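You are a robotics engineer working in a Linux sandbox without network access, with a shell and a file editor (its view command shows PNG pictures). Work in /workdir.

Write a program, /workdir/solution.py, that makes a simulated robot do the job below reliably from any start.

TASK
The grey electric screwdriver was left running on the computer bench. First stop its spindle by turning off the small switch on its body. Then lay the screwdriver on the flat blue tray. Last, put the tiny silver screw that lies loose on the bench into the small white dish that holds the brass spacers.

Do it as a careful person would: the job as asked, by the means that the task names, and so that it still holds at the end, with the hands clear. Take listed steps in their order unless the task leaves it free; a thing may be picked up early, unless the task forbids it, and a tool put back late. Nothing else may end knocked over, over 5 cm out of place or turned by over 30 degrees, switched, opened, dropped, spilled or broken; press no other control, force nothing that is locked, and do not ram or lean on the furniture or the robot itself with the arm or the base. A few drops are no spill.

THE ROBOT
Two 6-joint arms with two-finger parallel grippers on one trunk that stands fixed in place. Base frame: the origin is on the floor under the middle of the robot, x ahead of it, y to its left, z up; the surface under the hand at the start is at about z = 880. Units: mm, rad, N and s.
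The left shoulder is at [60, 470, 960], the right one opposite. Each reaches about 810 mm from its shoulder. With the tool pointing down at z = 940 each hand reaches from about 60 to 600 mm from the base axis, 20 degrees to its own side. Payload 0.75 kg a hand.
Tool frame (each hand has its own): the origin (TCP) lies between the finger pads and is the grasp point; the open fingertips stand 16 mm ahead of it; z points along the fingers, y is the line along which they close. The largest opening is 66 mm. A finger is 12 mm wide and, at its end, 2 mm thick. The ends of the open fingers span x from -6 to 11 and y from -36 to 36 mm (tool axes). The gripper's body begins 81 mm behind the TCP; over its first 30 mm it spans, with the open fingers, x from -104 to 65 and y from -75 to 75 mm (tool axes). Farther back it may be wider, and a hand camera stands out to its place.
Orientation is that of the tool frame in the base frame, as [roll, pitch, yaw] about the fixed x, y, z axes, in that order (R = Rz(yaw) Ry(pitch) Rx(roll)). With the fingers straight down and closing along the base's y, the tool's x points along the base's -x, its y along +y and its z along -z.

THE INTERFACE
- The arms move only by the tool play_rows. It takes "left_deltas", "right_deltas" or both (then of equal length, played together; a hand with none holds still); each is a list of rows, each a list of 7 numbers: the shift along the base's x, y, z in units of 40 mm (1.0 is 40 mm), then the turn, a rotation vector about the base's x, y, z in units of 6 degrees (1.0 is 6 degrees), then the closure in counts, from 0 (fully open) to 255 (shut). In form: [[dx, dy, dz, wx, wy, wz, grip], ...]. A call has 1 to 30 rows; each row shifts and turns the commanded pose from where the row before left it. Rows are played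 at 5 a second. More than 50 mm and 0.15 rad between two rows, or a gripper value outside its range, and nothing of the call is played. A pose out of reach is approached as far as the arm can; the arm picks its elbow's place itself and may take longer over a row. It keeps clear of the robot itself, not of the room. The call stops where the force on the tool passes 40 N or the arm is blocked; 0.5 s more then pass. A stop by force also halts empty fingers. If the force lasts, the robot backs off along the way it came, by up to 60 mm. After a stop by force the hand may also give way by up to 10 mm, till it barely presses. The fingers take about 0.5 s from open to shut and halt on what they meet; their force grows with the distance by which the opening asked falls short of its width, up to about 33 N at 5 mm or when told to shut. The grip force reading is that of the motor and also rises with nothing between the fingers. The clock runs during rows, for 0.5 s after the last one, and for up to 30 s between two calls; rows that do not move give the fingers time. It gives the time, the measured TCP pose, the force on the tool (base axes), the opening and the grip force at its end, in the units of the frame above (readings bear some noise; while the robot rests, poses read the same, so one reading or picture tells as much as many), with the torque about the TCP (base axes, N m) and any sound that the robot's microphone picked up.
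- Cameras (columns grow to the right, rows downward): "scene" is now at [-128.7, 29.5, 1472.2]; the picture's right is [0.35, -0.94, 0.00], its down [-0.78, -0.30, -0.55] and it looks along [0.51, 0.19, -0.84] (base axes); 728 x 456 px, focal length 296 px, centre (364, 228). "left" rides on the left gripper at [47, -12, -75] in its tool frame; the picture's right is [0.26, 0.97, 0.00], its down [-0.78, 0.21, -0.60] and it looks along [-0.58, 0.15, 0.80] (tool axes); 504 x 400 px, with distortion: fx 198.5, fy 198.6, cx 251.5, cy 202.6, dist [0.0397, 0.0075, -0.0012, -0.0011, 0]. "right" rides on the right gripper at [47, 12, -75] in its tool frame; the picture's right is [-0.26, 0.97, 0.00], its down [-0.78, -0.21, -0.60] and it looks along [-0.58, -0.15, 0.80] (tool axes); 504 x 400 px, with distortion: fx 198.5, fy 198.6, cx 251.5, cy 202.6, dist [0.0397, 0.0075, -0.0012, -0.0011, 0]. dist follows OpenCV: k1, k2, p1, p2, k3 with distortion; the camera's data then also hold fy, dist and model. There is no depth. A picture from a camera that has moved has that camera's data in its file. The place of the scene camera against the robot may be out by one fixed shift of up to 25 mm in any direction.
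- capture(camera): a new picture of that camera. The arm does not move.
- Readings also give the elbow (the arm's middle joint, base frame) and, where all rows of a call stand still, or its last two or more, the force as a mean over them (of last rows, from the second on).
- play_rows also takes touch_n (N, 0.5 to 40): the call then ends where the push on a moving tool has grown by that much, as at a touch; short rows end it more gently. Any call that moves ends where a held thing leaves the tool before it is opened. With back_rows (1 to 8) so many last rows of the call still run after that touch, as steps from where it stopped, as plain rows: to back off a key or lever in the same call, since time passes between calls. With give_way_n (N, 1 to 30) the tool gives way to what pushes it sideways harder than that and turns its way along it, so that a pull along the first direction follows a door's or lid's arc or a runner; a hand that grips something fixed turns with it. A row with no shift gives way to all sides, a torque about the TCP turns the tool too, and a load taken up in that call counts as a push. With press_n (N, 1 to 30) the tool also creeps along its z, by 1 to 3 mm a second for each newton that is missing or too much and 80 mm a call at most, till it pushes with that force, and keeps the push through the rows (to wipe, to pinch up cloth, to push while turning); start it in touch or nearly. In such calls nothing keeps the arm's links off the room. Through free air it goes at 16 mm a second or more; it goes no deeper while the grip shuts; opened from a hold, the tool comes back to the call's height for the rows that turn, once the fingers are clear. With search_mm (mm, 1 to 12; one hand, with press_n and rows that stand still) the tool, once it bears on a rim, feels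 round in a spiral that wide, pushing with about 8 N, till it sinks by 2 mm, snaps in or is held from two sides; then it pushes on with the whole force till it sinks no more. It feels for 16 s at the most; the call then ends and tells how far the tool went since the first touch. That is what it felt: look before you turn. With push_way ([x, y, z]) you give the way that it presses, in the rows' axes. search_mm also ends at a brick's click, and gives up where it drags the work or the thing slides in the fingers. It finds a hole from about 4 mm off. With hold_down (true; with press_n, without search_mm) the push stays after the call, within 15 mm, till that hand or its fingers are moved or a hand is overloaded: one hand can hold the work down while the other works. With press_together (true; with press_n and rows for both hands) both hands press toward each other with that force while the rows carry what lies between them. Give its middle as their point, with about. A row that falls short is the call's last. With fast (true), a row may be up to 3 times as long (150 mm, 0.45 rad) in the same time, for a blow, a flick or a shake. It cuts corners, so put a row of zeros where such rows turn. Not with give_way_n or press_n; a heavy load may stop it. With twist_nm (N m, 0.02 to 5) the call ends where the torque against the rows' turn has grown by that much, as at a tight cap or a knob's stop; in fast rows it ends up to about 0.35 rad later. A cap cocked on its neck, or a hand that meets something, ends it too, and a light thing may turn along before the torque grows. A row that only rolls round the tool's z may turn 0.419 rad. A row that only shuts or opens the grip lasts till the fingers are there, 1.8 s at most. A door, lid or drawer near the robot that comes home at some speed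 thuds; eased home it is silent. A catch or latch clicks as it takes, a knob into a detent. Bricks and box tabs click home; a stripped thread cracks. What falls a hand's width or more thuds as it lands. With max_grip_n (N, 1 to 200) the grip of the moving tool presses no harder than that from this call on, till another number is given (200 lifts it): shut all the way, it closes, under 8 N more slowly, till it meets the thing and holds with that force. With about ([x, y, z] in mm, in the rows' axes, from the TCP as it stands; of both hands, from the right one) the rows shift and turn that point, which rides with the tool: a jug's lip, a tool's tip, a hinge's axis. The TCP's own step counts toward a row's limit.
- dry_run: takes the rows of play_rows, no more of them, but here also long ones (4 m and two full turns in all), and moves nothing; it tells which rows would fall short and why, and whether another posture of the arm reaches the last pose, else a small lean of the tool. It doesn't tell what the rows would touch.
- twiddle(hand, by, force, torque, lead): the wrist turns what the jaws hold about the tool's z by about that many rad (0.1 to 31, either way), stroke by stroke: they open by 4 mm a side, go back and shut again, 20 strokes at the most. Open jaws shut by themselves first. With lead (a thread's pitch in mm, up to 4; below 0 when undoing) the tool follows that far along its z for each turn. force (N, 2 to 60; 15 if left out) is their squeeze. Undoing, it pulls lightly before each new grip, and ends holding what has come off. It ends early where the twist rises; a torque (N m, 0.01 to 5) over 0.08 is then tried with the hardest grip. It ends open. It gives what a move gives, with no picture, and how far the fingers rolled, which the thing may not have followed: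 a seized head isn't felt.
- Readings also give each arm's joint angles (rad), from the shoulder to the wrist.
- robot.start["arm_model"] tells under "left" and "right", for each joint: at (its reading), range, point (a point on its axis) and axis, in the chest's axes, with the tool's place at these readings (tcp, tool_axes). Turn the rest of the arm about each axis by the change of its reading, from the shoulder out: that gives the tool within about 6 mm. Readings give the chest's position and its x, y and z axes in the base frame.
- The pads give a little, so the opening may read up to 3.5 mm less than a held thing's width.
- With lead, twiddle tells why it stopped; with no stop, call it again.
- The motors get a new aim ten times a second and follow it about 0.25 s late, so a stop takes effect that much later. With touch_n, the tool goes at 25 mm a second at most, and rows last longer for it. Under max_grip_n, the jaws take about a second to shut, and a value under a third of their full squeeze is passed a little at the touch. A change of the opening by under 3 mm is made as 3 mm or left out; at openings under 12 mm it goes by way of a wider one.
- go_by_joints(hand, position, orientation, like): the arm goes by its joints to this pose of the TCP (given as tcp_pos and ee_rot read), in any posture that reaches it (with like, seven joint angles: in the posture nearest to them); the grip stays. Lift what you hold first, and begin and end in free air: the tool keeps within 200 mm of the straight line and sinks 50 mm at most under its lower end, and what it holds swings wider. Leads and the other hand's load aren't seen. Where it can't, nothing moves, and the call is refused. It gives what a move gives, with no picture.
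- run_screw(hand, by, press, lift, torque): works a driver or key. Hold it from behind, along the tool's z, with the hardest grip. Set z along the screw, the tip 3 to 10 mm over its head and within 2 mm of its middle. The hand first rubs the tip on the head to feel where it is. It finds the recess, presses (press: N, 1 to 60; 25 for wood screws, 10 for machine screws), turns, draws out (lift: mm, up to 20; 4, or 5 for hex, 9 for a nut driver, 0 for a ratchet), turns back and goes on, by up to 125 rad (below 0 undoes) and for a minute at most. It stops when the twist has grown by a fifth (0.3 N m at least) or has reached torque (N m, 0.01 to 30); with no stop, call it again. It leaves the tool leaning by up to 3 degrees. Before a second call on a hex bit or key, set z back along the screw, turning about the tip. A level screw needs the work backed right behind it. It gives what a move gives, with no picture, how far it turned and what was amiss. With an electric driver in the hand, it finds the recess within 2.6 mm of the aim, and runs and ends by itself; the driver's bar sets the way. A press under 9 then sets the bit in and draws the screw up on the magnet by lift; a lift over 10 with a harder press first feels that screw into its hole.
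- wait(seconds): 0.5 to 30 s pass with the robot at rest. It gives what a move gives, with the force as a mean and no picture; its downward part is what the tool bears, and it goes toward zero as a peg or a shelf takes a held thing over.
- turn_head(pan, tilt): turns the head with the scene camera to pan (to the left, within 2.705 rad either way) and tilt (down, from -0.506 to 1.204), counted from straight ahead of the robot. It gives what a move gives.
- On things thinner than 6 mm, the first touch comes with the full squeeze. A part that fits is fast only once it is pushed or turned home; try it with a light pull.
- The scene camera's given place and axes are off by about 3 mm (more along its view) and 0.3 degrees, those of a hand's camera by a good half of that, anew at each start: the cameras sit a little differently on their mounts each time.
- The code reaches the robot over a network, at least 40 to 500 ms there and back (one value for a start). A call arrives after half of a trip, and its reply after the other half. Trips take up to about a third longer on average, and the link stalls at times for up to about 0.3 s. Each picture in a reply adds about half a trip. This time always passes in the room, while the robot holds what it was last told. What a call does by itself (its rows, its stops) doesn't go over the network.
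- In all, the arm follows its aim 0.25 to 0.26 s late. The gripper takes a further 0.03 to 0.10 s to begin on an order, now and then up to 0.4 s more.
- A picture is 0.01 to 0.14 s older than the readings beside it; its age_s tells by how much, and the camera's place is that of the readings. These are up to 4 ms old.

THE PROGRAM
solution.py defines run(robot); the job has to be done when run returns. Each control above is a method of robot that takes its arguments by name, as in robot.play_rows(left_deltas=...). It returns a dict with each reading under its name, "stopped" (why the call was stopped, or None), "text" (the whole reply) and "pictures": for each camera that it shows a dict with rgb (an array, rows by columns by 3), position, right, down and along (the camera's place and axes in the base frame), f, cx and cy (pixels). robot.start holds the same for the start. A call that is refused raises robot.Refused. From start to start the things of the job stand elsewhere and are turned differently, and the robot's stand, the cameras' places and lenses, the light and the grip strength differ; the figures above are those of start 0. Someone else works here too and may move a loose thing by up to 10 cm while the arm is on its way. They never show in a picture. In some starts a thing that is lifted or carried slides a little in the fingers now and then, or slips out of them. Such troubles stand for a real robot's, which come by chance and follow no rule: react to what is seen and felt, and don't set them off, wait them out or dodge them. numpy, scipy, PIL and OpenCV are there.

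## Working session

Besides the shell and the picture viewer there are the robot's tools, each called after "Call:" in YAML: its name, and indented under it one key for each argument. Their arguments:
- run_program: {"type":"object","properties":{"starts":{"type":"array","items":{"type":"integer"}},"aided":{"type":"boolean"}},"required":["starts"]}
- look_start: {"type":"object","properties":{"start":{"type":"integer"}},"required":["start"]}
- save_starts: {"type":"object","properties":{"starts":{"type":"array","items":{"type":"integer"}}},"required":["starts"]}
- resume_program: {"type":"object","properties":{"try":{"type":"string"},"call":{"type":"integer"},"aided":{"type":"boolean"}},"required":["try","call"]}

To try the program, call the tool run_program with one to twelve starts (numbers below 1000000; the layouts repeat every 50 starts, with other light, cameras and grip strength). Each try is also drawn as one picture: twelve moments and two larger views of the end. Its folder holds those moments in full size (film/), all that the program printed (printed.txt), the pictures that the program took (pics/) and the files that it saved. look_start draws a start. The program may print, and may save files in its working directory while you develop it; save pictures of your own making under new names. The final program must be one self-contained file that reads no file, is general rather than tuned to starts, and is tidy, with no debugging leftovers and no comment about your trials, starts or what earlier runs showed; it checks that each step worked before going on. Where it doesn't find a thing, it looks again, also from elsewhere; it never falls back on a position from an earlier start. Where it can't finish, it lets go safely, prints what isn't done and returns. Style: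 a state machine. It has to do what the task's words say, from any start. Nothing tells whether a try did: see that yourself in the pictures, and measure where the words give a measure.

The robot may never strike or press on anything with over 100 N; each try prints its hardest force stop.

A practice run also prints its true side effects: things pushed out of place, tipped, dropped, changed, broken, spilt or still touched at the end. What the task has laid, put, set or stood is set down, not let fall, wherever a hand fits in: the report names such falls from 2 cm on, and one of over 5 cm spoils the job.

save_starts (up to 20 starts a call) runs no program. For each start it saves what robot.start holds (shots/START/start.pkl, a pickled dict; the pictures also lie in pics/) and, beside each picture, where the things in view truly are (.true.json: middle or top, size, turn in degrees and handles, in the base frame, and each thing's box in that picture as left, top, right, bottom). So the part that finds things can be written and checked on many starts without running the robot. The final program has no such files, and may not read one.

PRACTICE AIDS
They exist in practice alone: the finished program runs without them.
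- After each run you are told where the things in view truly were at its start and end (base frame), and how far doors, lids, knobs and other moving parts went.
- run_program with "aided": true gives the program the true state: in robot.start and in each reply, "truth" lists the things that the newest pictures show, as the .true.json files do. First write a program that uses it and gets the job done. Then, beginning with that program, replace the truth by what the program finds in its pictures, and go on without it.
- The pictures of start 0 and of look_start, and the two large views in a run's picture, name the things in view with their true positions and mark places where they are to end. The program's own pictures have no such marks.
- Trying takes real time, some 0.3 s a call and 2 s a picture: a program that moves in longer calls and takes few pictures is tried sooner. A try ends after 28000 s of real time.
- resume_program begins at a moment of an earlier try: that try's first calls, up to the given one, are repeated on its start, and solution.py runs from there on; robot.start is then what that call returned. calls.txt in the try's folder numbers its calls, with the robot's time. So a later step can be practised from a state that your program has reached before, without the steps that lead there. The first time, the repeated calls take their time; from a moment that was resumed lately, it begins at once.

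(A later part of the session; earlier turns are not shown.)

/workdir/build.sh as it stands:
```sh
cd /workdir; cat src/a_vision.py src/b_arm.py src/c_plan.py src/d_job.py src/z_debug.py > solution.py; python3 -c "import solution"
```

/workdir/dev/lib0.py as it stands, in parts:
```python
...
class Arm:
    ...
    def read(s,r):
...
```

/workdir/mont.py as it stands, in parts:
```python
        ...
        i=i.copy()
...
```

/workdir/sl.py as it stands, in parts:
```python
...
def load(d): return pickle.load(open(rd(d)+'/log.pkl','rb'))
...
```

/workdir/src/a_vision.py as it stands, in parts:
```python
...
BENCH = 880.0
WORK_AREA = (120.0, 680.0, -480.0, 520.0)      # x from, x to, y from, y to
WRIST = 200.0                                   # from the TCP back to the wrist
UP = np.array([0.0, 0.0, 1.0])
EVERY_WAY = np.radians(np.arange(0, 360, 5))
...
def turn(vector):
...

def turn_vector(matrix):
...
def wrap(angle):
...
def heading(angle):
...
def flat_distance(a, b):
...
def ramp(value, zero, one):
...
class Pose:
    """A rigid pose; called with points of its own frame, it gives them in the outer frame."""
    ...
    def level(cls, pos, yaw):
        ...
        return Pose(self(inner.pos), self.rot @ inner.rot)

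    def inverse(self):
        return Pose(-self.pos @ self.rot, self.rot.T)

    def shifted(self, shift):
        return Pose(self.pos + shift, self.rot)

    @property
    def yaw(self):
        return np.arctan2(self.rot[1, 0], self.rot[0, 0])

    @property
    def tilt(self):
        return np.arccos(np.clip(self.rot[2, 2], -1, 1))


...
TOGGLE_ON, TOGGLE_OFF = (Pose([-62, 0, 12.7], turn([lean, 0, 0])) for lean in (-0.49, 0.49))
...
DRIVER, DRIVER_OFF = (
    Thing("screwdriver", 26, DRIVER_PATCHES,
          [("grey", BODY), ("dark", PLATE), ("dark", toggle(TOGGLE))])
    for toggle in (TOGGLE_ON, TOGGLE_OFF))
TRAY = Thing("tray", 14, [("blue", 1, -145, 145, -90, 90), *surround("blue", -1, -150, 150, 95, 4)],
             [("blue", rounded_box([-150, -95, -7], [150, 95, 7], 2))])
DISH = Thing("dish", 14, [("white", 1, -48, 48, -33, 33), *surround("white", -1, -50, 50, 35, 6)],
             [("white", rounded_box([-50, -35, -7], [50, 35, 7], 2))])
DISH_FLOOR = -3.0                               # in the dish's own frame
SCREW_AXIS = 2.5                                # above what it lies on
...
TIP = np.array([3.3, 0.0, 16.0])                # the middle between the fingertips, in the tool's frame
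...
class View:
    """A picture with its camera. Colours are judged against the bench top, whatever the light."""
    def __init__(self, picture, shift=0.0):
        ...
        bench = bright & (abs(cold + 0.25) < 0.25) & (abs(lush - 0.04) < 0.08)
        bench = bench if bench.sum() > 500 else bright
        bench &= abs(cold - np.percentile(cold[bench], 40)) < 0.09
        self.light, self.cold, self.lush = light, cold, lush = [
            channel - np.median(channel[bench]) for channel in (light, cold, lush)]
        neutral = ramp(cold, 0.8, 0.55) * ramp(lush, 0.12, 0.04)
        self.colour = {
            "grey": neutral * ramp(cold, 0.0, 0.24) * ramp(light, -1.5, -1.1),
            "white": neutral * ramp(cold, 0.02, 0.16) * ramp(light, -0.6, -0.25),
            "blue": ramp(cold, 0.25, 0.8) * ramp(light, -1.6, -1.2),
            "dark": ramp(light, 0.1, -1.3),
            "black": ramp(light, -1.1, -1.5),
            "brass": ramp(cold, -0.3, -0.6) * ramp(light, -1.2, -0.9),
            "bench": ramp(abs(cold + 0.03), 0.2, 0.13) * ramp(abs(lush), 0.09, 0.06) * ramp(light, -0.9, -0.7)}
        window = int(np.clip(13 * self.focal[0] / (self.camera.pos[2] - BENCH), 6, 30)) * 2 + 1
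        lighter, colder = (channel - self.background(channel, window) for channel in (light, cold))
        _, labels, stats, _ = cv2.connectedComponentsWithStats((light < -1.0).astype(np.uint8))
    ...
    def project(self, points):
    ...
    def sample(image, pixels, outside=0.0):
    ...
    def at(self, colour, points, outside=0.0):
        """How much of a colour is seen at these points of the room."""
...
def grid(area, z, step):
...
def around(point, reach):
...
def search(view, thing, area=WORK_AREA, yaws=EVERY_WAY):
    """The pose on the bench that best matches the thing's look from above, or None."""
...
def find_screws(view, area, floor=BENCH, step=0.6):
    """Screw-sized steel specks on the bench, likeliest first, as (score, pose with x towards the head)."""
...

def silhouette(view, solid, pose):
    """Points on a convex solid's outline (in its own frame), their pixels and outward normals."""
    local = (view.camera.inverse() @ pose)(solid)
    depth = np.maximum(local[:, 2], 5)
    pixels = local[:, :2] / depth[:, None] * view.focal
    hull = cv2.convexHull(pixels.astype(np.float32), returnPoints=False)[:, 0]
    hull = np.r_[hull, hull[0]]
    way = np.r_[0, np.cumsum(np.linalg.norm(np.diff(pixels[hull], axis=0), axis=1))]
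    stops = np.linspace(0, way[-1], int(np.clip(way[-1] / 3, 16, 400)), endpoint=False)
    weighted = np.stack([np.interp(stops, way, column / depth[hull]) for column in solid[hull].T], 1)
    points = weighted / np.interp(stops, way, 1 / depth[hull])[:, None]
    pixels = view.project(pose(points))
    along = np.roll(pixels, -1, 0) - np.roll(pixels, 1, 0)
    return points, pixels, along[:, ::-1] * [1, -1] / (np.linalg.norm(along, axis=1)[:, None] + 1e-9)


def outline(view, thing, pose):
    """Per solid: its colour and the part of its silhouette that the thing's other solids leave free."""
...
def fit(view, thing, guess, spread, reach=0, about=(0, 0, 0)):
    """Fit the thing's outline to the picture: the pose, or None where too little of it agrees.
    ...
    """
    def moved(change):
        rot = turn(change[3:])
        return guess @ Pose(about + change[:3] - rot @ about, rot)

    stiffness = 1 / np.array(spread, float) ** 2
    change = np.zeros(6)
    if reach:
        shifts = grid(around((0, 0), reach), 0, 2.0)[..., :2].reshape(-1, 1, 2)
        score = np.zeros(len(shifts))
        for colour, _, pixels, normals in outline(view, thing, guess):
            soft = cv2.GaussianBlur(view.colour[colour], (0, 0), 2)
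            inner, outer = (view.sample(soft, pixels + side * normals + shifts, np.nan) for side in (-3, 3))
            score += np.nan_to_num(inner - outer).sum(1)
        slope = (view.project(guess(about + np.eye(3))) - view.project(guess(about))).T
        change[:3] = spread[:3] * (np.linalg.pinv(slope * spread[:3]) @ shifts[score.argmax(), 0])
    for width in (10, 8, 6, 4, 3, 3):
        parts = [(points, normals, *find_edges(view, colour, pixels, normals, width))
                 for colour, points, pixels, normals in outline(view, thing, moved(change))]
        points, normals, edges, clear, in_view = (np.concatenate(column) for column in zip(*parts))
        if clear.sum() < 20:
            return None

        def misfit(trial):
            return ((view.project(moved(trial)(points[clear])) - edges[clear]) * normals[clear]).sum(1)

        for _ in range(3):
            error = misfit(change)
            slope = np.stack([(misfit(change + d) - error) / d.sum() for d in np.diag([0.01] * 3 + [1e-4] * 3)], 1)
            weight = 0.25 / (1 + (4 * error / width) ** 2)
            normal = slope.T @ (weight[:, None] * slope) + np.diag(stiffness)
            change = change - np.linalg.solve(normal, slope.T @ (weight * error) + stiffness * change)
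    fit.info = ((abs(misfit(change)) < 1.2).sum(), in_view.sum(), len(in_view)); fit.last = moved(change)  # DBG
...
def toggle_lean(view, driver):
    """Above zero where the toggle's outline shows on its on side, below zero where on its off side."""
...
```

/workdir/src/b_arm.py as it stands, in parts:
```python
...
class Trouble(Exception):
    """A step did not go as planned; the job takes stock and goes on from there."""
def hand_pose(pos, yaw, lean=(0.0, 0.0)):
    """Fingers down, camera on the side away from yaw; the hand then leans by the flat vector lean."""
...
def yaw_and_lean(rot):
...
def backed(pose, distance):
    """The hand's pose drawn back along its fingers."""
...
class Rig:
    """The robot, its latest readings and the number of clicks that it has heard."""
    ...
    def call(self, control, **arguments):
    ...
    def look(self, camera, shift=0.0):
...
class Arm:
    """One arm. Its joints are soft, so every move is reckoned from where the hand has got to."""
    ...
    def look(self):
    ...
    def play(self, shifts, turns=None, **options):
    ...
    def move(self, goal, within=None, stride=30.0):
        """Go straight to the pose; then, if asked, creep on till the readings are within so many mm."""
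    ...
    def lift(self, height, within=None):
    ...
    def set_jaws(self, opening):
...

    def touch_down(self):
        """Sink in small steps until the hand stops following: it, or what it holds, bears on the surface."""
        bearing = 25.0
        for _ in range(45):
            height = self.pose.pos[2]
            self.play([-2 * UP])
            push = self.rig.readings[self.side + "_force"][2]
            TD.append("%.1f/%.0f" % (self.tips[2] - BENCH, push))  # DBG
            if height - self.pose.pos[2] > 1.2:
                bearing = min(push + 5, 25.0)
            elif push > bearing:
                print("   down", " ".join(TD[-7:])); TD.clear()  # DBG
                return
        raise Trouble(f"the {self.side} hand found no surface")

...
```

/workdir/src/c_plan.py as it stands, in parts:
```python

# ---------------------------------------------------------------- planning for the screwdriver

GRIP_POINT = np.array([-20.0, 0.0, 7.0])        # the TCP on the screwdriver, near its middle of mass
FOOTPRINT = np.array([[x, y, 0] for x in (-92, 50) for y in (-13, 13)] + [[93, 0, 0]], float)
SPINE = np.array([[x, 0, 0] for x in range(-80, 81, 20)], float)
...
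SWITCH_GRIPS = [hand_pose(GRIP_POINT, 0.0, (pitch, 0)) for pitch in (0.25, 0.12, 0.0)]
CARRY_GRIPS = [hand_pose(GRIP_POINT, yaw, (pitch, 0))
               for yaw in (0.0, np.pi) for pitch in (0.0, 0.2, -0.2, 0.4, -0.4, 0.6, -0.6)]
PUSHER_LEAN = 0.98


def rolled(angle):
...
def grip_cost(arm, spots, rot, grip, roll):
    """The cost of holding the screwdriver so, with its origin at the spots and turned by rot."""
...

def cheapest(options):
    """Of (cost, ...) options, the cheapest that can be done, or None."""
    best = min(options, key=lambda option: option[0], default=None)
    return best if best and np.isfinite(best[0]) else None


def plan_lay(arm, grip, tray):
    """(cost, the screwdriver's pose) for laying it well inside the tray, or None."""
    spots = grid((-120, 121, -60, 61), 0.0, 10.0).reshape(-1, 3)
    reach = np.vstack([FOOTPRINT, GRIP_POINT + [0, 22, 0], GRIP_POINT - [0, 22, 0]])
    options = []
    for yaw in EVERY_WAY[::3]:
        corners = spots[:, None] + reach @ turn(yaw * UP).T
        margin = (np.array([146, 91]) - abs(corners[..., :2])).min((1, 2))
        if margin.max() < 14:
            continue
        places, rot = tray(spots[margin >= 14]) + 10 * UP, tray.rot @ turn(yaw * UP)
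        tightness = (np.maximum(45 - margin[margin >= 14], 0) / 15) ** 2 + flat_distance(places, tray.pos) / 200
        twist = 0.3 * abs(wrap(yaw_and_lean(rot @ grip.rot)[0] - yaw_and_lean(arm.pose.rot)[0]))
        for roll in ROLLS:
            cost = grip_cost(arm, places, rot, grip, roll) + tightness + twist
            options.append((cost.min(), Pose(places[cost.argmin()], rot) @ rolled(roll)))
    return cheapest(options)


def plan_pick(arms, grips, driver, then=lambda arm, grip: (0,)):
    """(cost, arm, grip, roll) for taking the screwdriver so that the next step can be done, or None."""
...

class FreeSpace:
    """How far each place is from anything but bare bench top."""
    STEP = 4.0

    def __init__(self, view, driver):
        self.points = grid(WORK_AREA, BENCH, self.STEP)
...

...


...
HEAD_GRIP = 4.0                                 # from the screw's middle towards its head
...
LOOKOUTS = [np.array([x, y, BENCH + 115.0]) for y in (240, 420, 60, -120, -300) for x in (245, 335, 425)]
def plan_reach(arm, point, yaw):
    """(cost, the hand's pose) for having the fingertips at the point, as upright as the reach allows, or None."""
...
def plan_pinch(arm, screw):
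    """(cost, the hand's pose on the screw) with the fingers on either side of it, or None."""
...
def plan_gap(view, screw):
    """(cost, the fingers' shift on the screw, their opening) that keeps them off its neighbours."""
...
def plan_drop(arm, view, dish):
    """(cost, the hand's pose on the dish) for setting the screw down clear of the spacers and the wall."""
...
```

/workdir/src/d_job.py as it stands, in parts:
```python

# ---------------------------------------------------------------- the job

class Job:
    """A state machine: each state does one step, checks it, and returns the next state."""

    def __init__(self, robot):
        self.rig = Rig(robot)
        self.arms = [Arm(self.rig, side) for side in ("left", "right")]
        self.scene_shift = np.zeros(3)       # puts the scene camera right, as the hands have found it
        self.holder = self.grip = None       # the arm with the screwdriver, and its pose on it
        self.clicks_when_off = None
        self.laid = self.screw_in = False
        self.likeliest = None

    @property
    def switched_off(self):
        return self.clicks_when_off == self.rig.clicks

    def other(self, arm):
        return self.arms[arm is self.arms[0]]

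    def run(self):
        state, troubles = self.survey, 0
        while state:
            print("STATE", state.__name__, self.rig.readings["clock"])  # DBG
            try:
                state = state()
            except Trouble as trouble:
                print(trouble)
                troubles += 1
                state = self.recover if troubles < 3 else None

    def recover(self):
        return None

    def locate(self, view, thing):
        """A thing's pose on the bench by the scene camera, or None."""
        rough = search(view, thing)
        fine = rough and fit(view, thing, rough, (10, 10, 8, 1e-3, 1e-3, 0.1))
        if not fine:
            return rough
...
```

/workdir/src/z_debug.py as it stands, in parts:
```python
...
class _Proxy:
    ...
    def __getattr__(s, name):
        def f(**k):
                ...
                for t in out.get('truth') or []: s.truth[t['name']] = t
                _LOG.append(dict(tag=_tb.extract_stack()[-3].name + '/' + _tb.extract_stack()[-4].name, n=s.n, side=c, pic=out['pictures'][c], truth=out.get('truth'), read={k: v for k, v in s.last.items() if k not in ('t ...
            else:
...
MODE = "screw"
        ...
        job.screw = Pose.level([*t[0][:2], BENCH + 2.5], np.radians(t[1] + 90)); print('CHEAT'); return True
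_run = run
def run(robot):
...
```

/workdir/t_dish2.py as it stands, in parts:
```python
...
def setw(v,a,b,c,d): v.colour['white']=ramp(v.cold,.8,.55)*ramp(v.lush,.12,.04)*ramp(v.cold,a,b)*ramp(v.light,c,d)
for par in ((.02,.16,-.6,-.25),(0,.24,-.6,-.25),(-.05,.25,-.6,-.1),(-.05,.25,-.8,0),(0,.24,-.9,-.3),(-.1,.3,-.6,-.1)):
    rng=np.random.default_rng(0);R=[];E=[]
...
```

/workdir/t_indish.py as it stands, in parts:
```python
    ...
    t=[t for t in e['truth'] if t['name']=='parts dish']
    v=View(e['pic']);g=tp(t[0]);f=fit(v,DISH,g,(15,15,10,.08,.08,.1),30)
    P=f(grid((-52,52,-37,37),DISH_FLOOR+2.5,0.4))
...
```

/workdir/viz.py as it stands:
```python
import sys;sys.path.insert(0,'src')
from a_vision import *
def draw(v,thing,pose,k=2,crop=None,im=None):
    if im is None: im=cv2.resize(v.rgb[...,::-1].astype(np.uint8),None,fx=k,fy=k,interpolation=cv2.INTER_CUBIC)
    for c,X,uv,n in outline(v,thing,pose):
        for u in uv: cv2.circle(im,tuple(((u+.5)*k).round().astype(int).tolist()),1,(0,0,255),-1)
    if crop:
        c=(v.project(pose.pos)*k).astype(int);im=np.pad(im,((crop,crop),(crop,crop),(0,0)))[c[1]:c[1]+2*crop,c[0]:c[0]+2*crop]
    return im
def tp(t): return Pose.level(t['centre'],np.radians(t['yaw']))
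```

```bash
cd /workdir && python3 - <<'EOF'
p='src/a_vision.py';s=open(p).read()
a=s.index('        shifts = grid(around((0, 0), reach)');b=s.index('    for width in (10, 8')
s=s[:a]+'''        slope = (view.project(guess(about + np.eye(3))) - view.project(guess(about))).T
        slides = grid(around((0, 0), reach), 0, 2.0)[..., :2].reshape(-1, 2)
        shifts = spread[:3] * (slides @ np.linalg.pinv(slope * spread[:3]).T)
        score, seen = np.zeros((2, len(shifts)))
        for colour, points, _, normals in outline(view, thing, guess):
            soft = cv2.GaussianBlur(view.colour[colour], (0, 0), 1.5)
            pixels = view.project(guess(points + shifts[:, None]))
            fall = sum(weight * view.sample(soft, pixels + offset * normals, np.nan) for offset, weight in SEARCH)
            score, seen = score + np.nansum(fall, 1), seen + np.isfinite(fall).sum(1)
        change[:3] = shifts[np.argmax(score / (seen + SOFT * seen.max() + 1))]
'''+s[b:]
s=s.replace('def silhouette(','SEARCH=((-3,1),(3,-1));SOFT=1e3\ndef silhouette(')
open(p,'w').write(s)
s=open('t_dish2.py').read()
a=s.index('for par in')
s=s[:a]+'''import a_vision as A
for se,soft,par,zs in [(se,soft,par,zs) for se in (((-3,1),(3,-1)),((-3,1),(3,-.5),(10,-.5))) for soft in (1e3,.5) for par in ((.02,.16,-.6,-.25),(0,.24,-.9,-.3)) for zs in (6,)]:
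    A.SEARCH,A.SOFT=se,soft
    rng=np.random.default_rng(0);R=[];E=[]
    for g,V in D:
        for v in V: setw(v,*par)
        for k in range(5):
            q=g@Pose.level([*rng.normal(0,7,2),0],rng.normal(0,.05));r=[]
            for j,v in enumerate(V):
                f=fit(v,DISH,q,(15,15,zs,.06,.06,.1),50) if j==0 else fit(v,DISH,q,(4,4,3,.02,.02,.03),0)
                r.append(fit.info[0]/fit.info[1]);q=f or q
                if j==2: E.append(np.linalg.norm(q.pos-g.pos))
            R.append(r)
    R=np.array(R)
    print(len(se),soft,par,(100*R.mean(0)).round(),(100*R.min(0)).round(),np.mean(E).round(1),np.max(E).round(1))
'''
open('t_dish2.py','w').write(s)
EOF
python3 t_dish2.py 011_start15,013_start1,013_start2,013_start3,013_start20,013_start38,013_start33
```

```text
2 1000.0 (0.02, 0.16, -0.6, -0.25) [79. 76. 76. 73. 74. 86.] [53. 49. 47. 46. 47. 47.] 4.3 8.0
2 1000.0 (0, 0.24, -0.9, -0.3) [84. 77. 76. 74. 75. 85.] [55. 40. 33. 15. 25. 40.] 4.8 21.9
2 0.5 (0.02, 0.16, -0.6, -0.25) [83. 77. 78. 75. 76. 88.] [71. 62. 67. 69. 65. 79.] 4.3 8.0
2 0.5 (0, 0.24, -0.9, -0.3) [88. 80. 80. 78. 77. 89.] [77. 74. 72. 72. 70. 83.] 4.2 7.9
3 1000.0 (0.02, 0.16, -0.6, -0.25) [79. 75. 75. 73. 73. 86.] [54. 38. 32. 32. 18. 39.] 4.8 21.9
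3 1000.0 (0, 0.24, -0.9, -0.3) [84. 77. 76. 74. 75. 85.] [51. 40. 33. 15. 25. 40.] 4.8 21.9
3 0.5 (0.02, 0.16, -0.6, -0.25) [83. 77. 77. 75. 75. 87.] [71. 62. 67. 69. 65. 79.] 6.2 18.9
3 0.5 (0, 0.24, -0.9, -0.3) [87. 79. 79. 77. 77. 88.] [76. 69. 72. 71. 66. 83.] 5.9 16.9
```

```bash
cd /workdir && python3 - <<'EOF'
p='src/a_vision.py';s=open(p).read()
s=s.replace('SEARCH=((-3,1),(3,-1));SOFT=1e3\n','')
s=s.replace('''            fall = sum(weight * view.sample(soft, pixels + offset * normals, np.nan) for offset, weight in SEARCH)
            score, seen = score + np.nansum(fall, 1), seen + np.isfinite(fall).sum(1)
''','''            inner, outer = (view.sample(soft, pixels + side * normals, np.nan) for side in (-3, 3))
            score, seen = score + np.nansum(inner - outer, 1), seen + np.isfinite(inner - outer).sum(1)
''').replace('SOFT * seen.max()','seen.max() / 2')
s=s.replace('"white": neutral * ramp(cold, 0.02, 0.16) * ramp(light, -0.6, -0.25)','"white": neutral * ramp(cold, 0.0, 0.24) * ramp(light, -0.9, -0.3)')
open(p,'w').write(s)
EOF
sed -i 's/(15,15,10,.08,.08,.1),30)/(15,15,6,.06,.06,.1),40)/' t_indish.py; python3 t_indish.py 011_start15,013_start1,013_start2,013_start3,013_start20,013_start38,013_start33
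```

```text
(no output)
```

View /workdir/v/a.png

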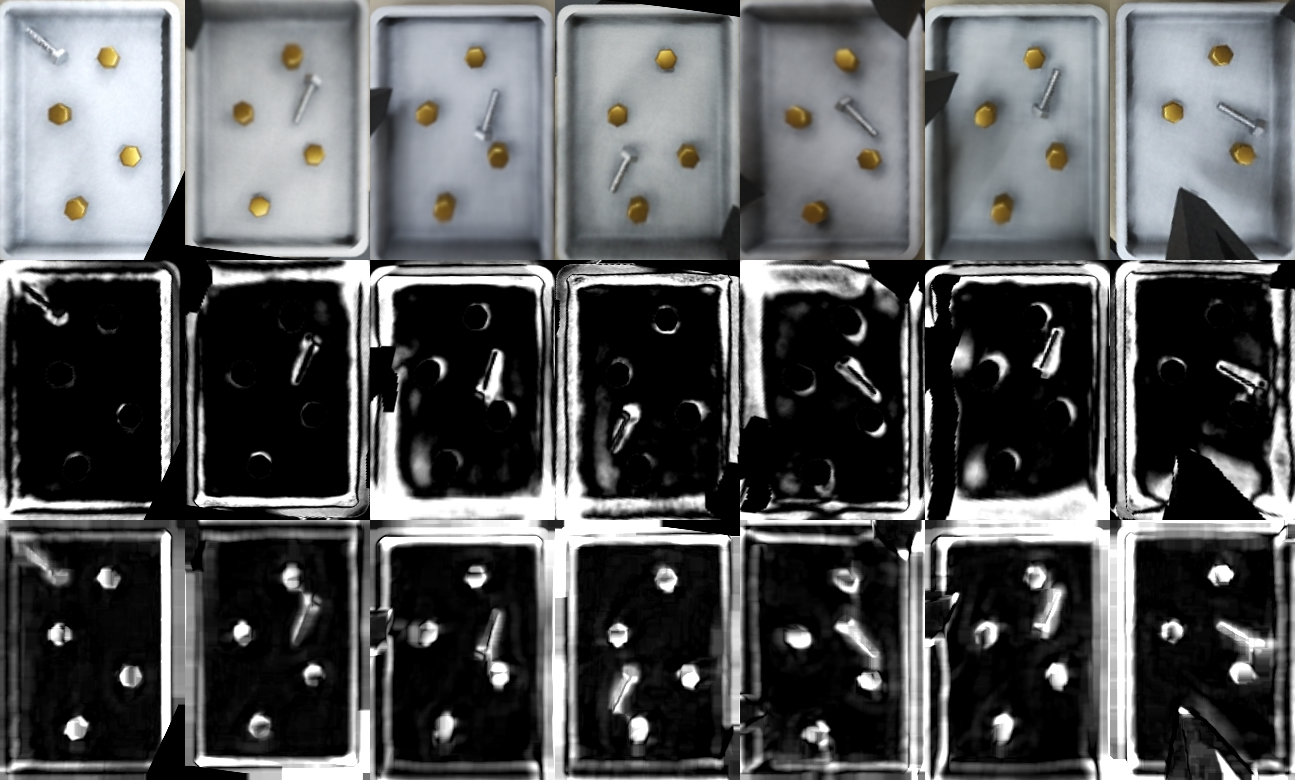

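```bash
cd /workdir && python3 - <<'EOF'
p='src/a_vision.py';s=open(p).read()
s=s.replace('''def silhouette(''','''def steel_in_dish(view, dish):
    """The area of fine detail on the dish's floor that is neither brass nor robot."""
    step = 0.5
    local = grid((-50, 50, -35, 35), DISH_FLOOR + SCREW_AXIS, step)
    light, kernel = view.sample(view.light, view.project(dish(local))), np.ones((11, 11))
    detail = cv2.morphologyEx(light, cv2.MORPH_CLOSE, kernel) - cv2.morphologyEx(light, cv2.MORPH_OPEN, kernel)
    other = np.maximum(view.at("brass", dish(local)), view.at("robot", dish(local), 1.0))
    floor = (abs(local[..., :2]) < [41, 26]).all(-1) & (cv2.dilate(other, np.ones((15, 15))) < 0.3)
    _, labels = cv2.connectedComponents((floor & (detail > 0.11)).astype(np.uint8))
    return np.bincount(labels.ravel())[1:].max(initial=0) * step ** 2


def silhouette(''')
open(p,'w').write(s)

p='src/b_arm.py';s=open(p).read()
a=s.index('    def touch_down')
s=s[:a]+'''    def touch_down(self, goal):
        """Sink towards the pose in small steps until the hand stops following and bears on the surface."""
        self.move(goal.shifted(14 * UP), stride=10)
        friction = self.push
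        for _ in range(30):
            start = self.pose.pos
            self.play([[*np.clip(0.6 * (goal.pos - start)[:2], -1.5, 1.5), -2]])
            sunk = start[2] - self.pose.pos[2]
            TD.append("%.1f/%.0f" % (self.pose.pos[2] - goal.pos[2], self.push))  # DBG
            if sunk < 1.2 and self.push > min(friction + 14, 26) or sunk < 0.35 and self.push > friction + 5:
                print("   down", " ".join(TD[-5:]), (self.pose.pos - goal.pos)[:2]); TD.clear()  # DBG
                return
            if sunk > 1.2:
                friction = max(friction, self.push)
        raise Trouble(f"the {self.side} hand found no surface")

    def let_go(self, opening):
        """Ease off the surface, open the fingers and draw them out."""
        self.play([2 * UP])
        self.set_jaws(opening)
        self.lift(45)

    def park(self):
        if np.linalg.norm(self.pose.pos - self.rest.pos) > 25:
            if self.pose.pos[2] < BENCH + 100:
                self.move(backed(self.pose, min(BENCH + 120 - self.pose.pos[2], 80)), stride=20)
            self.move(self.rest, stride=40)
'''
s=s.replace('''    @property
    def tips(self):
        return self.pose(TIP)
''','''    @property
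    def push(self):
        return self.rig.readings[self.side + "_force"][2]
''')
open(p,'w').write(s)

p='src/c_plan.py';s=open(p).read()
s=s.replace('PUSHER_LEAN = 0.98\n','''PUSH = hand_pose([-66, -4, 34.5], 0.0, (-0.98, 0))      # the other hand, its fingers astride the toggle
WATCH = PUSH.shifted([-22, 0, 24])
CLEARANCE = 44.0                                # under what is carried
''')
s=s.replace('''        tightness = (np.maximum(45 - margin[margin >= 14], 0) / 15) ** 2 + flat_distance(places, tray.pos) / 200
''','''        overhang = np.maximum(tray.pos[0] - 30 - (places + rot @ GRIP_POINT)[:, 0], 0)
        tightness = ((np.maximum(45 - margin[margin >= 14], 0) / 15) ** 2 + (overhang / 10) ** 2
                     + flat_distance(places, tray.pos) / 200)
''')
a=s.index('class FreeSpace');b=s.index('# ---------------------------------------------------------------- planning for the screw\n')
s=s[:a]+'''def plan_showing(holder, pusher, grip, free):
    """(cost, the screwdriver's pose) for holding its rear end towards the other arm, or None."""
    held = holder.pose @ grip.inverse()
    spots = grid((260, 421, -300, 301), held.pos[2], 16.0).reshape(-1, 3)
    options = []
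    for yaw in EVERY_WAY:
        rot, facing = turn(yaw * UP), spots[abs(wrap(pusher.bearing(spots) - yaw)) < 0.1]
        if len(facing):
            stretch = np.linalg.norm(facing + rot @ backed(PUSH, WRIST).pos - pusher.shoulder, axis=1)
            cost = (grip_cost(holder, facing, rot, grip, 0.0) + ((stretch - 525) / 25) ** 2
                    + np.maximum(35 - free.room(facing, rot), 0) / 10 + flat_distance(facing, held.pos) / 100)
            options.append((cost.min(), Pose(facing[cost.argmin()], rot)))
    return cheapest(options)


def plan_pass(holder, grip, takers, free):
    """(cost, the screwdriver's pose) on bare bench where one of the (cost, arm, grip) can take it, or None."""
    spots = grid((240, 481, -300, 401), BENCH + 13, 12.0).reshape(-1, 3)
    options = []
    for yaw in EVERY_WAY[::2]:
        rot = turn(yaw * UP)
        room = free.room(spots, rot)
        taking = [cost + grip_cost(arm, spots, rot, new_grip, 0.0) for cost, arm, new_grip in takers]
        cost = (grip_cost(holder, spots, rot, grip, 0.0) + np.min(taking, 0, initial=np.inf)
                + np.where(room > 28, np.maximum(55 - room, 0) / 6, np.inf) + flat_distance(spots, holder.pose.pos) / 200)
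        options.append((cost.min(), Pose(spots[cost.argmin()], rot)))
    return cheapest(options)


class FreeSpace:
    """How far each place is from anything but bare bench top, once the screwdriver is lifted."""
    STEP = 4.0

    def __init__(self, view, driver, tray, dish):
        points = grid(WORK_AREA, BENCH, self.STEP)
        bare = (view.at("bench", points) > 0.5) | (abs(driver.inverse()(points)[..., :2]) < [120, 40]).all(-1)
        specks = [(pose, (10, 6)) for _, pose in find_screws(view, WORK_AREA, step=1.2)]
        for pose, half in [(tray, (150, 95)), (dish, (50, 35))] + specks:
            bare &= (abs(pose.inverse()(points)[..., :2]) > half).any(-1)
        self.corner = points[0, 0, :2]
        self.distance = cv2.distanceTransform(bare.astype(np.uint8), cv2.DIST_L2, 5) * self.STEP

    def room(self, spots, rot):
        """The least room round the screwdriver's axis at each of these spots."""
        cells = ((spots[:, None] + SPINE @ rot.T)[..., :2] - self.corner) / self.STEP
        return View.sample(self.distance, cells[..., ::-1]).min(1)


'''+s[b:]
s=s.replace('''def cheapest(options):
    """Of (cost, ...) options, the cheapest that can be done, or None."""
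    best = min(options, key=lambda option: option[0], default=None)
''','''def cheapest(options):
    """Of (cost, ...) options, the cheapest that can be done, or None."""
    best = min(filter(None, options), key=lambda option: option[0], default=None)
''')
open(p,'w').write(s)

open('src/d_job.py','w').write('''

# ---------------------------------------------------------------- the job

HEAD_POSES = ((0.15, 0.87), (0.5, 0.95), (-0.3, 0.9), (0.15, 0.65))
MOST_STEPS, MOST_TROUBLES = 150, 20


def need(found, complaint):
    if not found:
        raise Trouble(complaint)
    return found


class Job:
    """A state machine: each state does one step, checks it, and returns the next state."""

    def __init__(self, robot):
        self.rig = Rig(robot)
        self.arms = [Arm(self.rig, side) for side in ("left", "right")]
        self.scene_shift = np.zeros(3)      # puts the scene camera right, as the hands have found it
        self.floor = BENCH                  # the bench top, as the hands have found it
        self.driver = self.tray = self.dish = self.screw = self.free = None
        self.holder = None                  # the arm that holds something
        self.grip = None                    # that hand's pose on the screwdriver
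        self.can_switch = False             # whether that grip leaves the toggle free
        self.flips, self.push_height = 0, 0.0
        self.searches, self.false_screws = 0, []
        self.switched_off = self.set_down = self.laid = self.screw_taken = self.screw_in = False

    def run(self):
        state, troubles = self.survey, 0
        for _ in range(MOST_STEPS):
            print("STATE", state.__name__, self.rig.readings["clock"])  # DBG
            try:
                state = state()
            except Trouble as trouble:
                print("Trouble:", trouble)
                state, troubles = self.recover, troubles + 1
            if not state:
                return print("Done: the screwdriver is off and on the tray, the screw is in the dish.")
            if troubles > MOST_TROUBLES:
                break
        self.give_up()

    def other(self, arm):
        return self.arms[arm is self.arms[0]]

    def still_holding(self):
        return self.holder and self.holder.opening > (15 if self.grip else 1.2)

    def locate(self, view, thing):
        """A thing's pose on the bench by the scene camera, or None."""
        rough = search(view, thing)
        fine = rough and fit(view, thing, rough, (10, 10, 8, 1e-3, 1e-3, 0.1))
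        if not fine:
            return rough
        ray = fine.pos - view.camera.pos
        return fine.shifted(ray * (rough.pos[2] - fine.pos[2]) / ray[2])

    def glance(self, thing):
        return self.locate(self.rig.look("scene", self.scene_shift), thing)

    # ---- taking stock

    def survey(self):
        for arm in self.arms:
            arm.park()
        found = [None] * 3
        for pan, tilt in HEAD_POSES:
            self.rig.call("turn_head", pan=pan, tilt=tilt)
            view = self.rig.look("scene", self.scene_shift)
            found = [pose or self.locate(view, thing) for pose, thing in zip(found, (DRIVER, TRAY, DISH))]
            if all(found):
                break
        need(all(found), "the screwdriver, the tray or the dish is not in sight")
        self.driver, self.tray, self.dish = found
        corners = (self.tray.inverse() @ self.driver)(FOOTPRINT)
        self.laid = self.switched_off and self.set_down and (abs(corners[:, :2]) < [147, 92]).all()
        self.laid = self.laid or MODE == "screw"  # DBG
        if not self.laid:
            self.free = FreeSpace(view, *found)
            return self.take_driver
        if self.screw_in:
            return None
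        return self.check_dish if self.screw_taken else self.seek_screw

    def recover(self):
        if self.still_holding():
            self.other(self.holder).park()
            self.holder.lift(max(self.floor + CLEARANCE - self.holder.pose(TIP)[2], 0))
            return self.go_on_with_driver if self.grip else self.place_screw
        self.holder = self.grip = None
        for arm in self.arms:
            arm.set_jaws(min(arm.opening + 16, 66))
        return self.survey

    def give_up(self):
        try:
            if self.still_holding():
                arm = self.holder
                self.other(arm).park()
                arm.touch_down(arm.pose.shifted((self.floor + 14 - arm.pose(TIP)[2]) * UP))
                arm.let_go(arm.opening + 16)
            for arm in self.arms:
                arm.park()
        except Trouble as trouble:
            print("Trouble:", trouble)
        steps = {"switching the screwdriver off": self.switched_off, "laying it on the tray": self.laid,
                 "putting the screw into the dish": self.screw_in}
        print("Not done:", ", ".join(step for step, done in steps.items() if not done))

    # ---- the screwdriver

    @property
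    def model(self):
        return DRIVER_OFF if self.switched_off else DRIVER

    @property
    def held(self):
        return self.holder.pose @ self.grip.inverse()

    def take_driver(self):
        if self.switched_off:
            plan = plan_pick(self.arms, CARRY_GRIPS, self.driver, lambda arm, grip: plan_lay(arm, grip, self.tray))
        else:
            plan = plan_pick(self.arms, SWITCH_GRIPS, self.driver)
        _, arm, grip, roll = need(plan or plan_pick(self.arms, CARRY_GRIPS, self.driver), "the screwdriver is out of reach")
        print("pick", arm.side, plan and round(plan[0], 1), yaw_and_lean(grip.rot), roll)  # DBG
        grasp = rolled(roll) @ grip
        arm.set_jaws(66)
        hover = backed(self.driver @ grasp, 110)
        arm.move(hover.shifted([-50, 0, 30]))
        arm.move(hover)
        view = arm.look()
        rough = search(view, self.model, around(self.driver.pos, 200), self.driver.yaw + np.radians(np.arange(-30, 31, 5)))
        driver = rough and fit(view, self.model, rough, (15, 15, 10, 0.06, 0.06, 0.08), 20)
        by_scene = self.glance(DRIVER)
        moved = by_scene and flat_distance(by_scene.pos, self.driver.pos) > 25
        need(driver and not moved, "the screwdriver is not where it was")
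        for distance, within in ((60, 4), (32, 2)):
            arm.move(backed(driver @ grasp, distance), within)
            before, driver = driver, fit(arm.look(), self.model, driver, (8, 8, 8, 0.04, 0.04, 0.05), 20, GRIP_POINT)
            print("   fit", driver and driver.pos - before.pos, driver and round(np.degrees(driver.tilt)), fit.info)  # DBG
            need(driver and flat_distance(driver.pos, before.pos) < 12, "the screwdriver has moved")
            arm.set_jaws(40)
        if by_scene:
            self.scene_shift[:2] += (driver.pos - by_scene.pos)[:2]
        self.floor = driver(GRIP_POINT)[2] - GRIP_POINT[2] - 13
        for distance in (14, 0):
            arm.move(backed(driver @ grasp, distance), within=1.5, stride=10)
        grip_taken = rolled(-roll) @ driver.inverse() @ arm.pose
        self.set_down = False
        arm.set_jaws(0)
        print("   grip", arm.opening, grip_taken.pos, self.scene_shift, round(self.floor))  # DBG
        need(21 < arm.opening < 30, "the fingers missed the screwdriver")
        self.holder, self.grip, self.can_switch = arm, grip_taken, grip in SWITCH_GRIPS
        self.flips, self.push_height = 0, 0.0
        arm.lift(CLEARANCE, within=3)
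        return self.go_on_with_driver

    def look_at_held(self):
        """Look through the holding hand's camera: note how the screwdriver sits and how its toggle leans."""
        need(self.still_holding(), "the screwdriver slipped out")
        view = self.holder.look()
        seen = (fit(view, self.model, self.held, (4, 1, 3, 0.004, 0.08, 0.01), 0, GRIP_POINT)
                or fit(view, self.model, self.held, (10, 2, 8, 0.05, 0.2, 0.05), 20, GRIP_POINT))
        print("   held", seen and (self.held.inverse() @ seen)(GRIP_POINT) - GRIP_POINT, seen and np.degrees(turn_vector(self.held.rot.T @ seen.rot)), fit.info, "lean %.2f" % toggle_lean(view, seen or self.held))  # DBG
        if seen:
            self.grip = seen.inverse() @ self.holder.pose
        if self.can_switch:
            lean = toggle_lean(view, self.held)
            self.switched_off = lean < -0.1 or self.switched_off and lean < 0.15
        return view

    def carry(self, driver):
        """Bring the screwdriver, low over the bench, to above this pose."""
        arm = self.holder
        goal = Pose([*driver.pos[:2], self.floor + 13 + CLEARANCE], driver.rot) @ self.grip
        if arm.pose.pos[0] > goal.pos[0] + 40:
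            arm.move(arm.pose.shifted([goal.pos[0] - arm.pose.pos[0], 0, 0]), stride=18)
        arm.move(goal, within=4, stride=18)

    def go_on_with_driver(self):
        self.look_at_held()
        if self.switched_off:
            return self.lay_driver
        return self.show_switch if self.can_switch and self.flips < 5 else self.pass_driver

    def show_switch(self):
        pusher = self.other(self.holder)
        _, place = need(plan_showing(self.holder, pusher, self.grip, self.free), "the hands cannot meet")
        print("   show", round(_, 1), place.pos, round(np.degrees(place.yaw)))  # DBG
        self.carry(place)
        self.look_at_held()
        pusher.set_jaws(44)
        pusher.move(self.held @ WATCH.shifted([-30, 0, 60]), stride=35)
        return self.flip_switch

    def flip_switch(self):
        """Set the other hand's fingers astride the toggle and sweep them sideways until it clicks."""
        holder, pusher, driver = self.holder, self.other(self.holder), self.held
        self.flips += 1
        for stance, within, reach in ((WATCH, 5, 44), (WATCH, 2.5, 12), (PUSH.shifted([-6, 0, 10]), 2, 8)):
            pusher.move(driver @ stance, within, stride=20)
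            before = driver  # DBG
            driver = fit(pusher.look(), DRIVER, driver, (10, 10, 10, 0.05, 0.05, 0.05), reach, TOGGLE_ON.pos)
            print("   air", fit.info, driver and (before.inverse()(driver(TOGGLE_ON.pos)) - TOGGLE_ON.pos, np.degrees(turn_vector(before.rot.T @ driver.rot))))  # DBG
            need(driver, "the switch is not in sight")
        in_holder, push = holder.pose.inverse() @ driver, PUSH.shifted(self.push_height * UP)
        pusher.move(driver @ push, within=1.5, stride=12)
        clicks, swept = self.rig.clicks, False
        for _ in range(12 + 4 * self.flips):
            driver = holder.pose @ in_holder
            off = push.pos - driver.inverse()(pusher.pose.pos)
            swept = off[1] > 24
            TD.append("%.0f,%.0f/%.0f" % (off[1], -off[2], (driver.rot.T @ self.rig.readings[pusher.side + "_force"])[1]))  # DBG
            if swept or self.rig.clicks > clicks:
                break
            pusher.play([driver.rot @ [0.7 * off[0], -4, 0.7 * off[2]]])
        print("   sweep", " ".join(TD), holder.opening); TD.clear()  # DBG
        self.push_height += -2.5 if swept else 2.0
        pusher.move(driver @ WATCH, stride=12)
        self.look_at_held()
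        if not self.switched_off and self.flips < 5:
            return self.flip_switch
        pusher.move(driver @ WATCH.shifted([-30, 0, 60]))
        pusher.park()
        return self.go_on_with_driver

    def set_driver_down(self, driver):
        arm = self.holder
        self.carry(driver)
        arm.touch_down(driver @ self.grip)
        need(self.still_holding(), "the screwdriver slipped out")
        self.holder = self.grip = None
        self.set_down = self.switched_off
        arm.let_go(42)
        return self.survey

    def lay_driver(self):
        self.tray = self.glance(TRAY) or self.tray
        plan = plan_lay(self.holder, self.grip, self.tray)
        if not plan:
            return self.pass_driver
        print("   lay", round(plan[0], 1), plan[1].pos, round(np.degrees(plan[1].yaw)), round(np.degrees(plan[1].tilt)))  # DBG
        self.carry(plan[1])
        tray = fit(self.look_at_held(), TRAY, self.tray, (10, 10, 8, 0.05, 0.05, 0.05), 24)
        print("   tray", tray and tray.pos - self.tray.pos, fit.info)  # DBG
        need(tray, "the tray is not under the hand")
        need(self.switched_off, "the switch is on again")
        return self.set_driver_down(tray @ self.tray.inverse() @ plan[1])

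    def pass_driver(self):
        """Put the screwdriver down on bare bench where the next step can take it."""
        if self.switched_off:
            takers = [(plan[0], arm, grip) for arm in self.arms for grip in CARRY_GRIPS
                      for plan in [plan_lay(arm, grip, self.tray)] if plan]
        else:
            takers = [(0, arm, grip) for arm in self.arms for grip in SWITCH_GRIPS]
        _, place = need(plan_pass(self.holder, self.grip, takers, self.free), "there is no room to change hands")
        print("   pass", round(_, 1), place.pos, round(np.degrees(place.yaw)))  # DBG
        return self.set_driver_down(place.shifted((self.floor - BENCH) * UP))

    # ---- the screw

    def seek_screw(self):
        """Fly a hand's camera over the bench, from where the screw was last seen, until it shows."""
        start = self.screw.pos if self.screw else LOOKOUTS[0]
        stagger = self.searches % 2 * np.array([30, -60, 0])
        for spot in sorted(LOOKOUTS, key=lambda spot: np.linalg.norm((spot - start) * [1, 2, 0])):
            _, pose, arm = cheapest([plan and (*plan, arm) for arm in self.arms
                                     for plan in [plan_reach(arm, spot + stagger, arm.square_yaw)]])
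            self.other(arm).park()
            arm.set_jaws(66)
            arm.move(pose, stride=40)
            for score, screw in find_screws(arm.look(), around(spot, 220), self.floor, step=0.8):
                print("   lookout", spot[:2], round(float(score), 2), screw.pos[:2])  # DBG
                if score > 0.35 and all(flat_distance(screw.pos, false) > 15 for false in self.false_screws):
                    self.screw = screw
                    return self.take_screw
        self.searches, self.false_screws = self.searches + 1, []
        raise Trouble("the screw is not in sight")

    def see_screw(self, view, reach, least=0.35):
        """The screw where it is seen near its last place, or None."""
        for score, screw in find_screws(view, around(self.screw.pos, reach + 25), self.floor):
            print("   see", round(float(score), 2), (screw.pos - self.screw.pos)[:2], round(np.degrees(wrap(screw.yaw - self.screw.yaw))))  # DBG
            if score > least and flat_distance(screw.pos, self.screw.pos) < reach:
                return screw
        return None

    def pinch(self, arm, shift=(HEAD_GRIP, 0, 0)):
        return self.screw @ need(plan_pinch(arm, self.screw), "the screw is out of reach")[1].shifted(shift)

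    def take_screw(self):
        plans = [(plan_pinch(arm, self.screw), plan_reach(arm, self.dish.pos, 0.0), arm) for arm in self.arms]
        _, arm = need(cheapest([pinch and reach and (pinch[0] + reach[0], arm) for pinch, reach, arm in plans]),
                      "the screw is out of reach")
        self.other(arm).park()
        arm.set_jaws(66)
        confirmed = False
        for height, within in ((85, None), (48, 4)):
            arm.move(self.pinch(arm).shifted(height * UP), within, stride=25)
            view = arm.look()
            seen = self.see_screw(view, 25) or self.see_screw(view, 120, least=0.5)
            if seen:
                before, self.screw, confirmed = self.screw, seen, True
                if flat_distance(seen.pos, before.pos) > 25:
                    return self.take_screw
        if not confirmed:
            self.false_screws.append(self.screw.pos)
            raise Trouble("the screw is not where it seemed to be")
        _, shift, opening = plan_gap(view, self.screw)
        print("   gap", round(_, 1), shift, opening)  # DBG
        arm.set_jaws(opening)
        arm.move(self.pinch(arm, shift).shifted(28 * UP), within=2, stride=15)
        seen = self.see_screw(arm.look(), 8, least=0.5)
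        self.screw = Pose(seen.pos, self.screw.rot) if seen else self.screw
        arm.touch_down(self.pinch(arm, shift))
        self.floor = arm.pose(TIP)[2]
        arm.look()  # DBG
        arm.set_jaws(0)
        print("   pinch", arm.opening, round(self.floor, 1))  # DBG
        need(1.2 < arm.opening < 9, "the fingers missed the screw")
        self.holder, self.screw_taken = arm, True
        arm.lift(CLEARANCE - 6, within=4)
        if self.see_screw(arm.look(), 6, least=0.5):
            arm.touch_down(self.pinch(arm, shift))
            self.holder = None
            raise Trouble("the screw is still on the bench")
        return self.place_screw

    def hover_over_dish(self, arm, height):
        """Bring the dish into the hand's view: its pose, and the view."""
        dish = self.dish = self.glance(DISH) or self.dish
        bearing = arm.bearing(dish.pos)
        spot = dish.pos + 25 * heading(bearing) + (self.floor + height - dish.pos[2]) * UP
        arm.move(need(plan_reach(arm, spot, bearing), "the dish is out of reach")[1], within=5, stride=18)
        view = arm.look()
        seen = fit(view, DISH, dish, (15, 15, 6, 0.06, 0.06, 0.1), 50)
        print("   dish", seen and seen.pos - dish.pos, fit.info)  # DBG
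        return need(seen, "the dish is not under the hand"), view

    def place_screw(self):
        arm = self.holder
        dish, view = self.hover_over_dish(arm, CLEARANCE - 2)
        _, drop = need(plan_drop(arm, view, dish), "the dish is out of reach")
        print("   drop", round(_, 1), drop(TIP))  # DBG
        for _ in range(2):
            arm.move((dish @ drop).shifted(28 * UP), within=2, stride=12)
            dish = need(fit(arm.look(), DISH, dish, (4, 4, 3, 0.02, 0.02, 0.03)), "the dish has moved")
        arm.touch_down(dish @ drop)
        self.holder, self.screw = None, Pose(dish.pos)
        arm.let_go(13)
        return self.check_dish

    def check_dish(self):
        nearest = min(self.arms, key=lambda arm: flat_distance(arm.pose.pos, self.dish.pos))
        arm = nearest if plan_reach(nearest, self.dish.pos + [40, 0, 70], 0.0) else self.other(nearest)
        self.other(arm).park()
        arm.set_jaws(66)
        dish, view = self.hover_over_dish(arm, 70)
        print("   steel", steel_in_dish(view, dish))  # DBG
        self.screw_in = steel_in_dish(view, dish) > 25
        return self.survey if self.screw_in else self.seek_screw


def run(robot):
    Job(robot).run()
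''')
p='src/z_debug.py';s=open(p).read()
a=s.index('MODE =');b=s.index('_run = run')
s=s[:a]+'MODE = "all"; TD = []\n'+s[b:]
s=s.replace("tag=_tb.extract_stack()[-3].name + '/' + _tb.extract_stack()[-4].name","tag='/'.join([f.name for f in _tb.extract_stack()[::-1] if f.name not in ('f', 'look')][:2])")
open(p,'w').write(s)
EOF
sh build.sh && python3 -c "import solution" && cat > t_indish.py <<'EOF'
from viz import *
from sl import load
for d in sys.argv[1].split(','):
    o=d
    for e in load(d):
        t=[t for t in e['truth'] or [] if t['name']=='parts dish']
        if e['side']=='scene' or not t: continue
        v=View(e['pic']);f=fit(v,DISH,tp(t[0]),(15,15,6,.06,.06,.1),40)
        if f: o+=' %s:%.0f'%(e['tag'][5:9],steel_in_dish(v,f))
    print(o)
EOF
python3 t_indish.py 011_start15,013_start1,013_start2,013_start3,013_start20,013_start38,013_start33
```

```text
011_start15 take:0 take:1 take:6 take:5 take:1 plac:0 plac:0 plac:0 plac:0 plac:0 plac:118
013_start1 seek:0 seek:0 plac:0 plac:0 plac:0 plac:102 plac:97
013_start2 seek:0 seek:0 plac:0 plac:0 plac:0 plac:0 plac:2 plac:112
013_start3 seek:0 seek:0 plac:0 plac:17 plac:16 plac:4 plac:122 plac:153
013_start20 seek:0 seek:0 take:0 take:0 take:0 plac:42 plac:24 plac:22 plac:42 plac:54 plac:174
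013_start38 seek:0 seek:0 seek:0 take:4 take:0 plac:21 plac:30 plac:29 plac:163
013_start33 seek:0 seek:0 take:0 take:0 take:0 take:0 take:0 take:0 plac:0 plac:1 plac:2 plac:2 plac:94 plac:168
```

```bash
cd /workdir && sed -i 's/steel_in_dish(view, dish) > 25/steel_in_dish(view, dish) > 35/' src/d_job.py && cat >> src/z_debug.py <<'EOF'
import builtins as _b
def print(*a):
    line = ' '.join(map(str, a))
    with open('dbg.txt', 'a') as f: f.write(line + '\n')
    if not line.startswith(('   ', 'STATE')): _b.print(line[:150])
EOF
sh build.sh && python3 -c "import solution"
```

```text
(no output)
```

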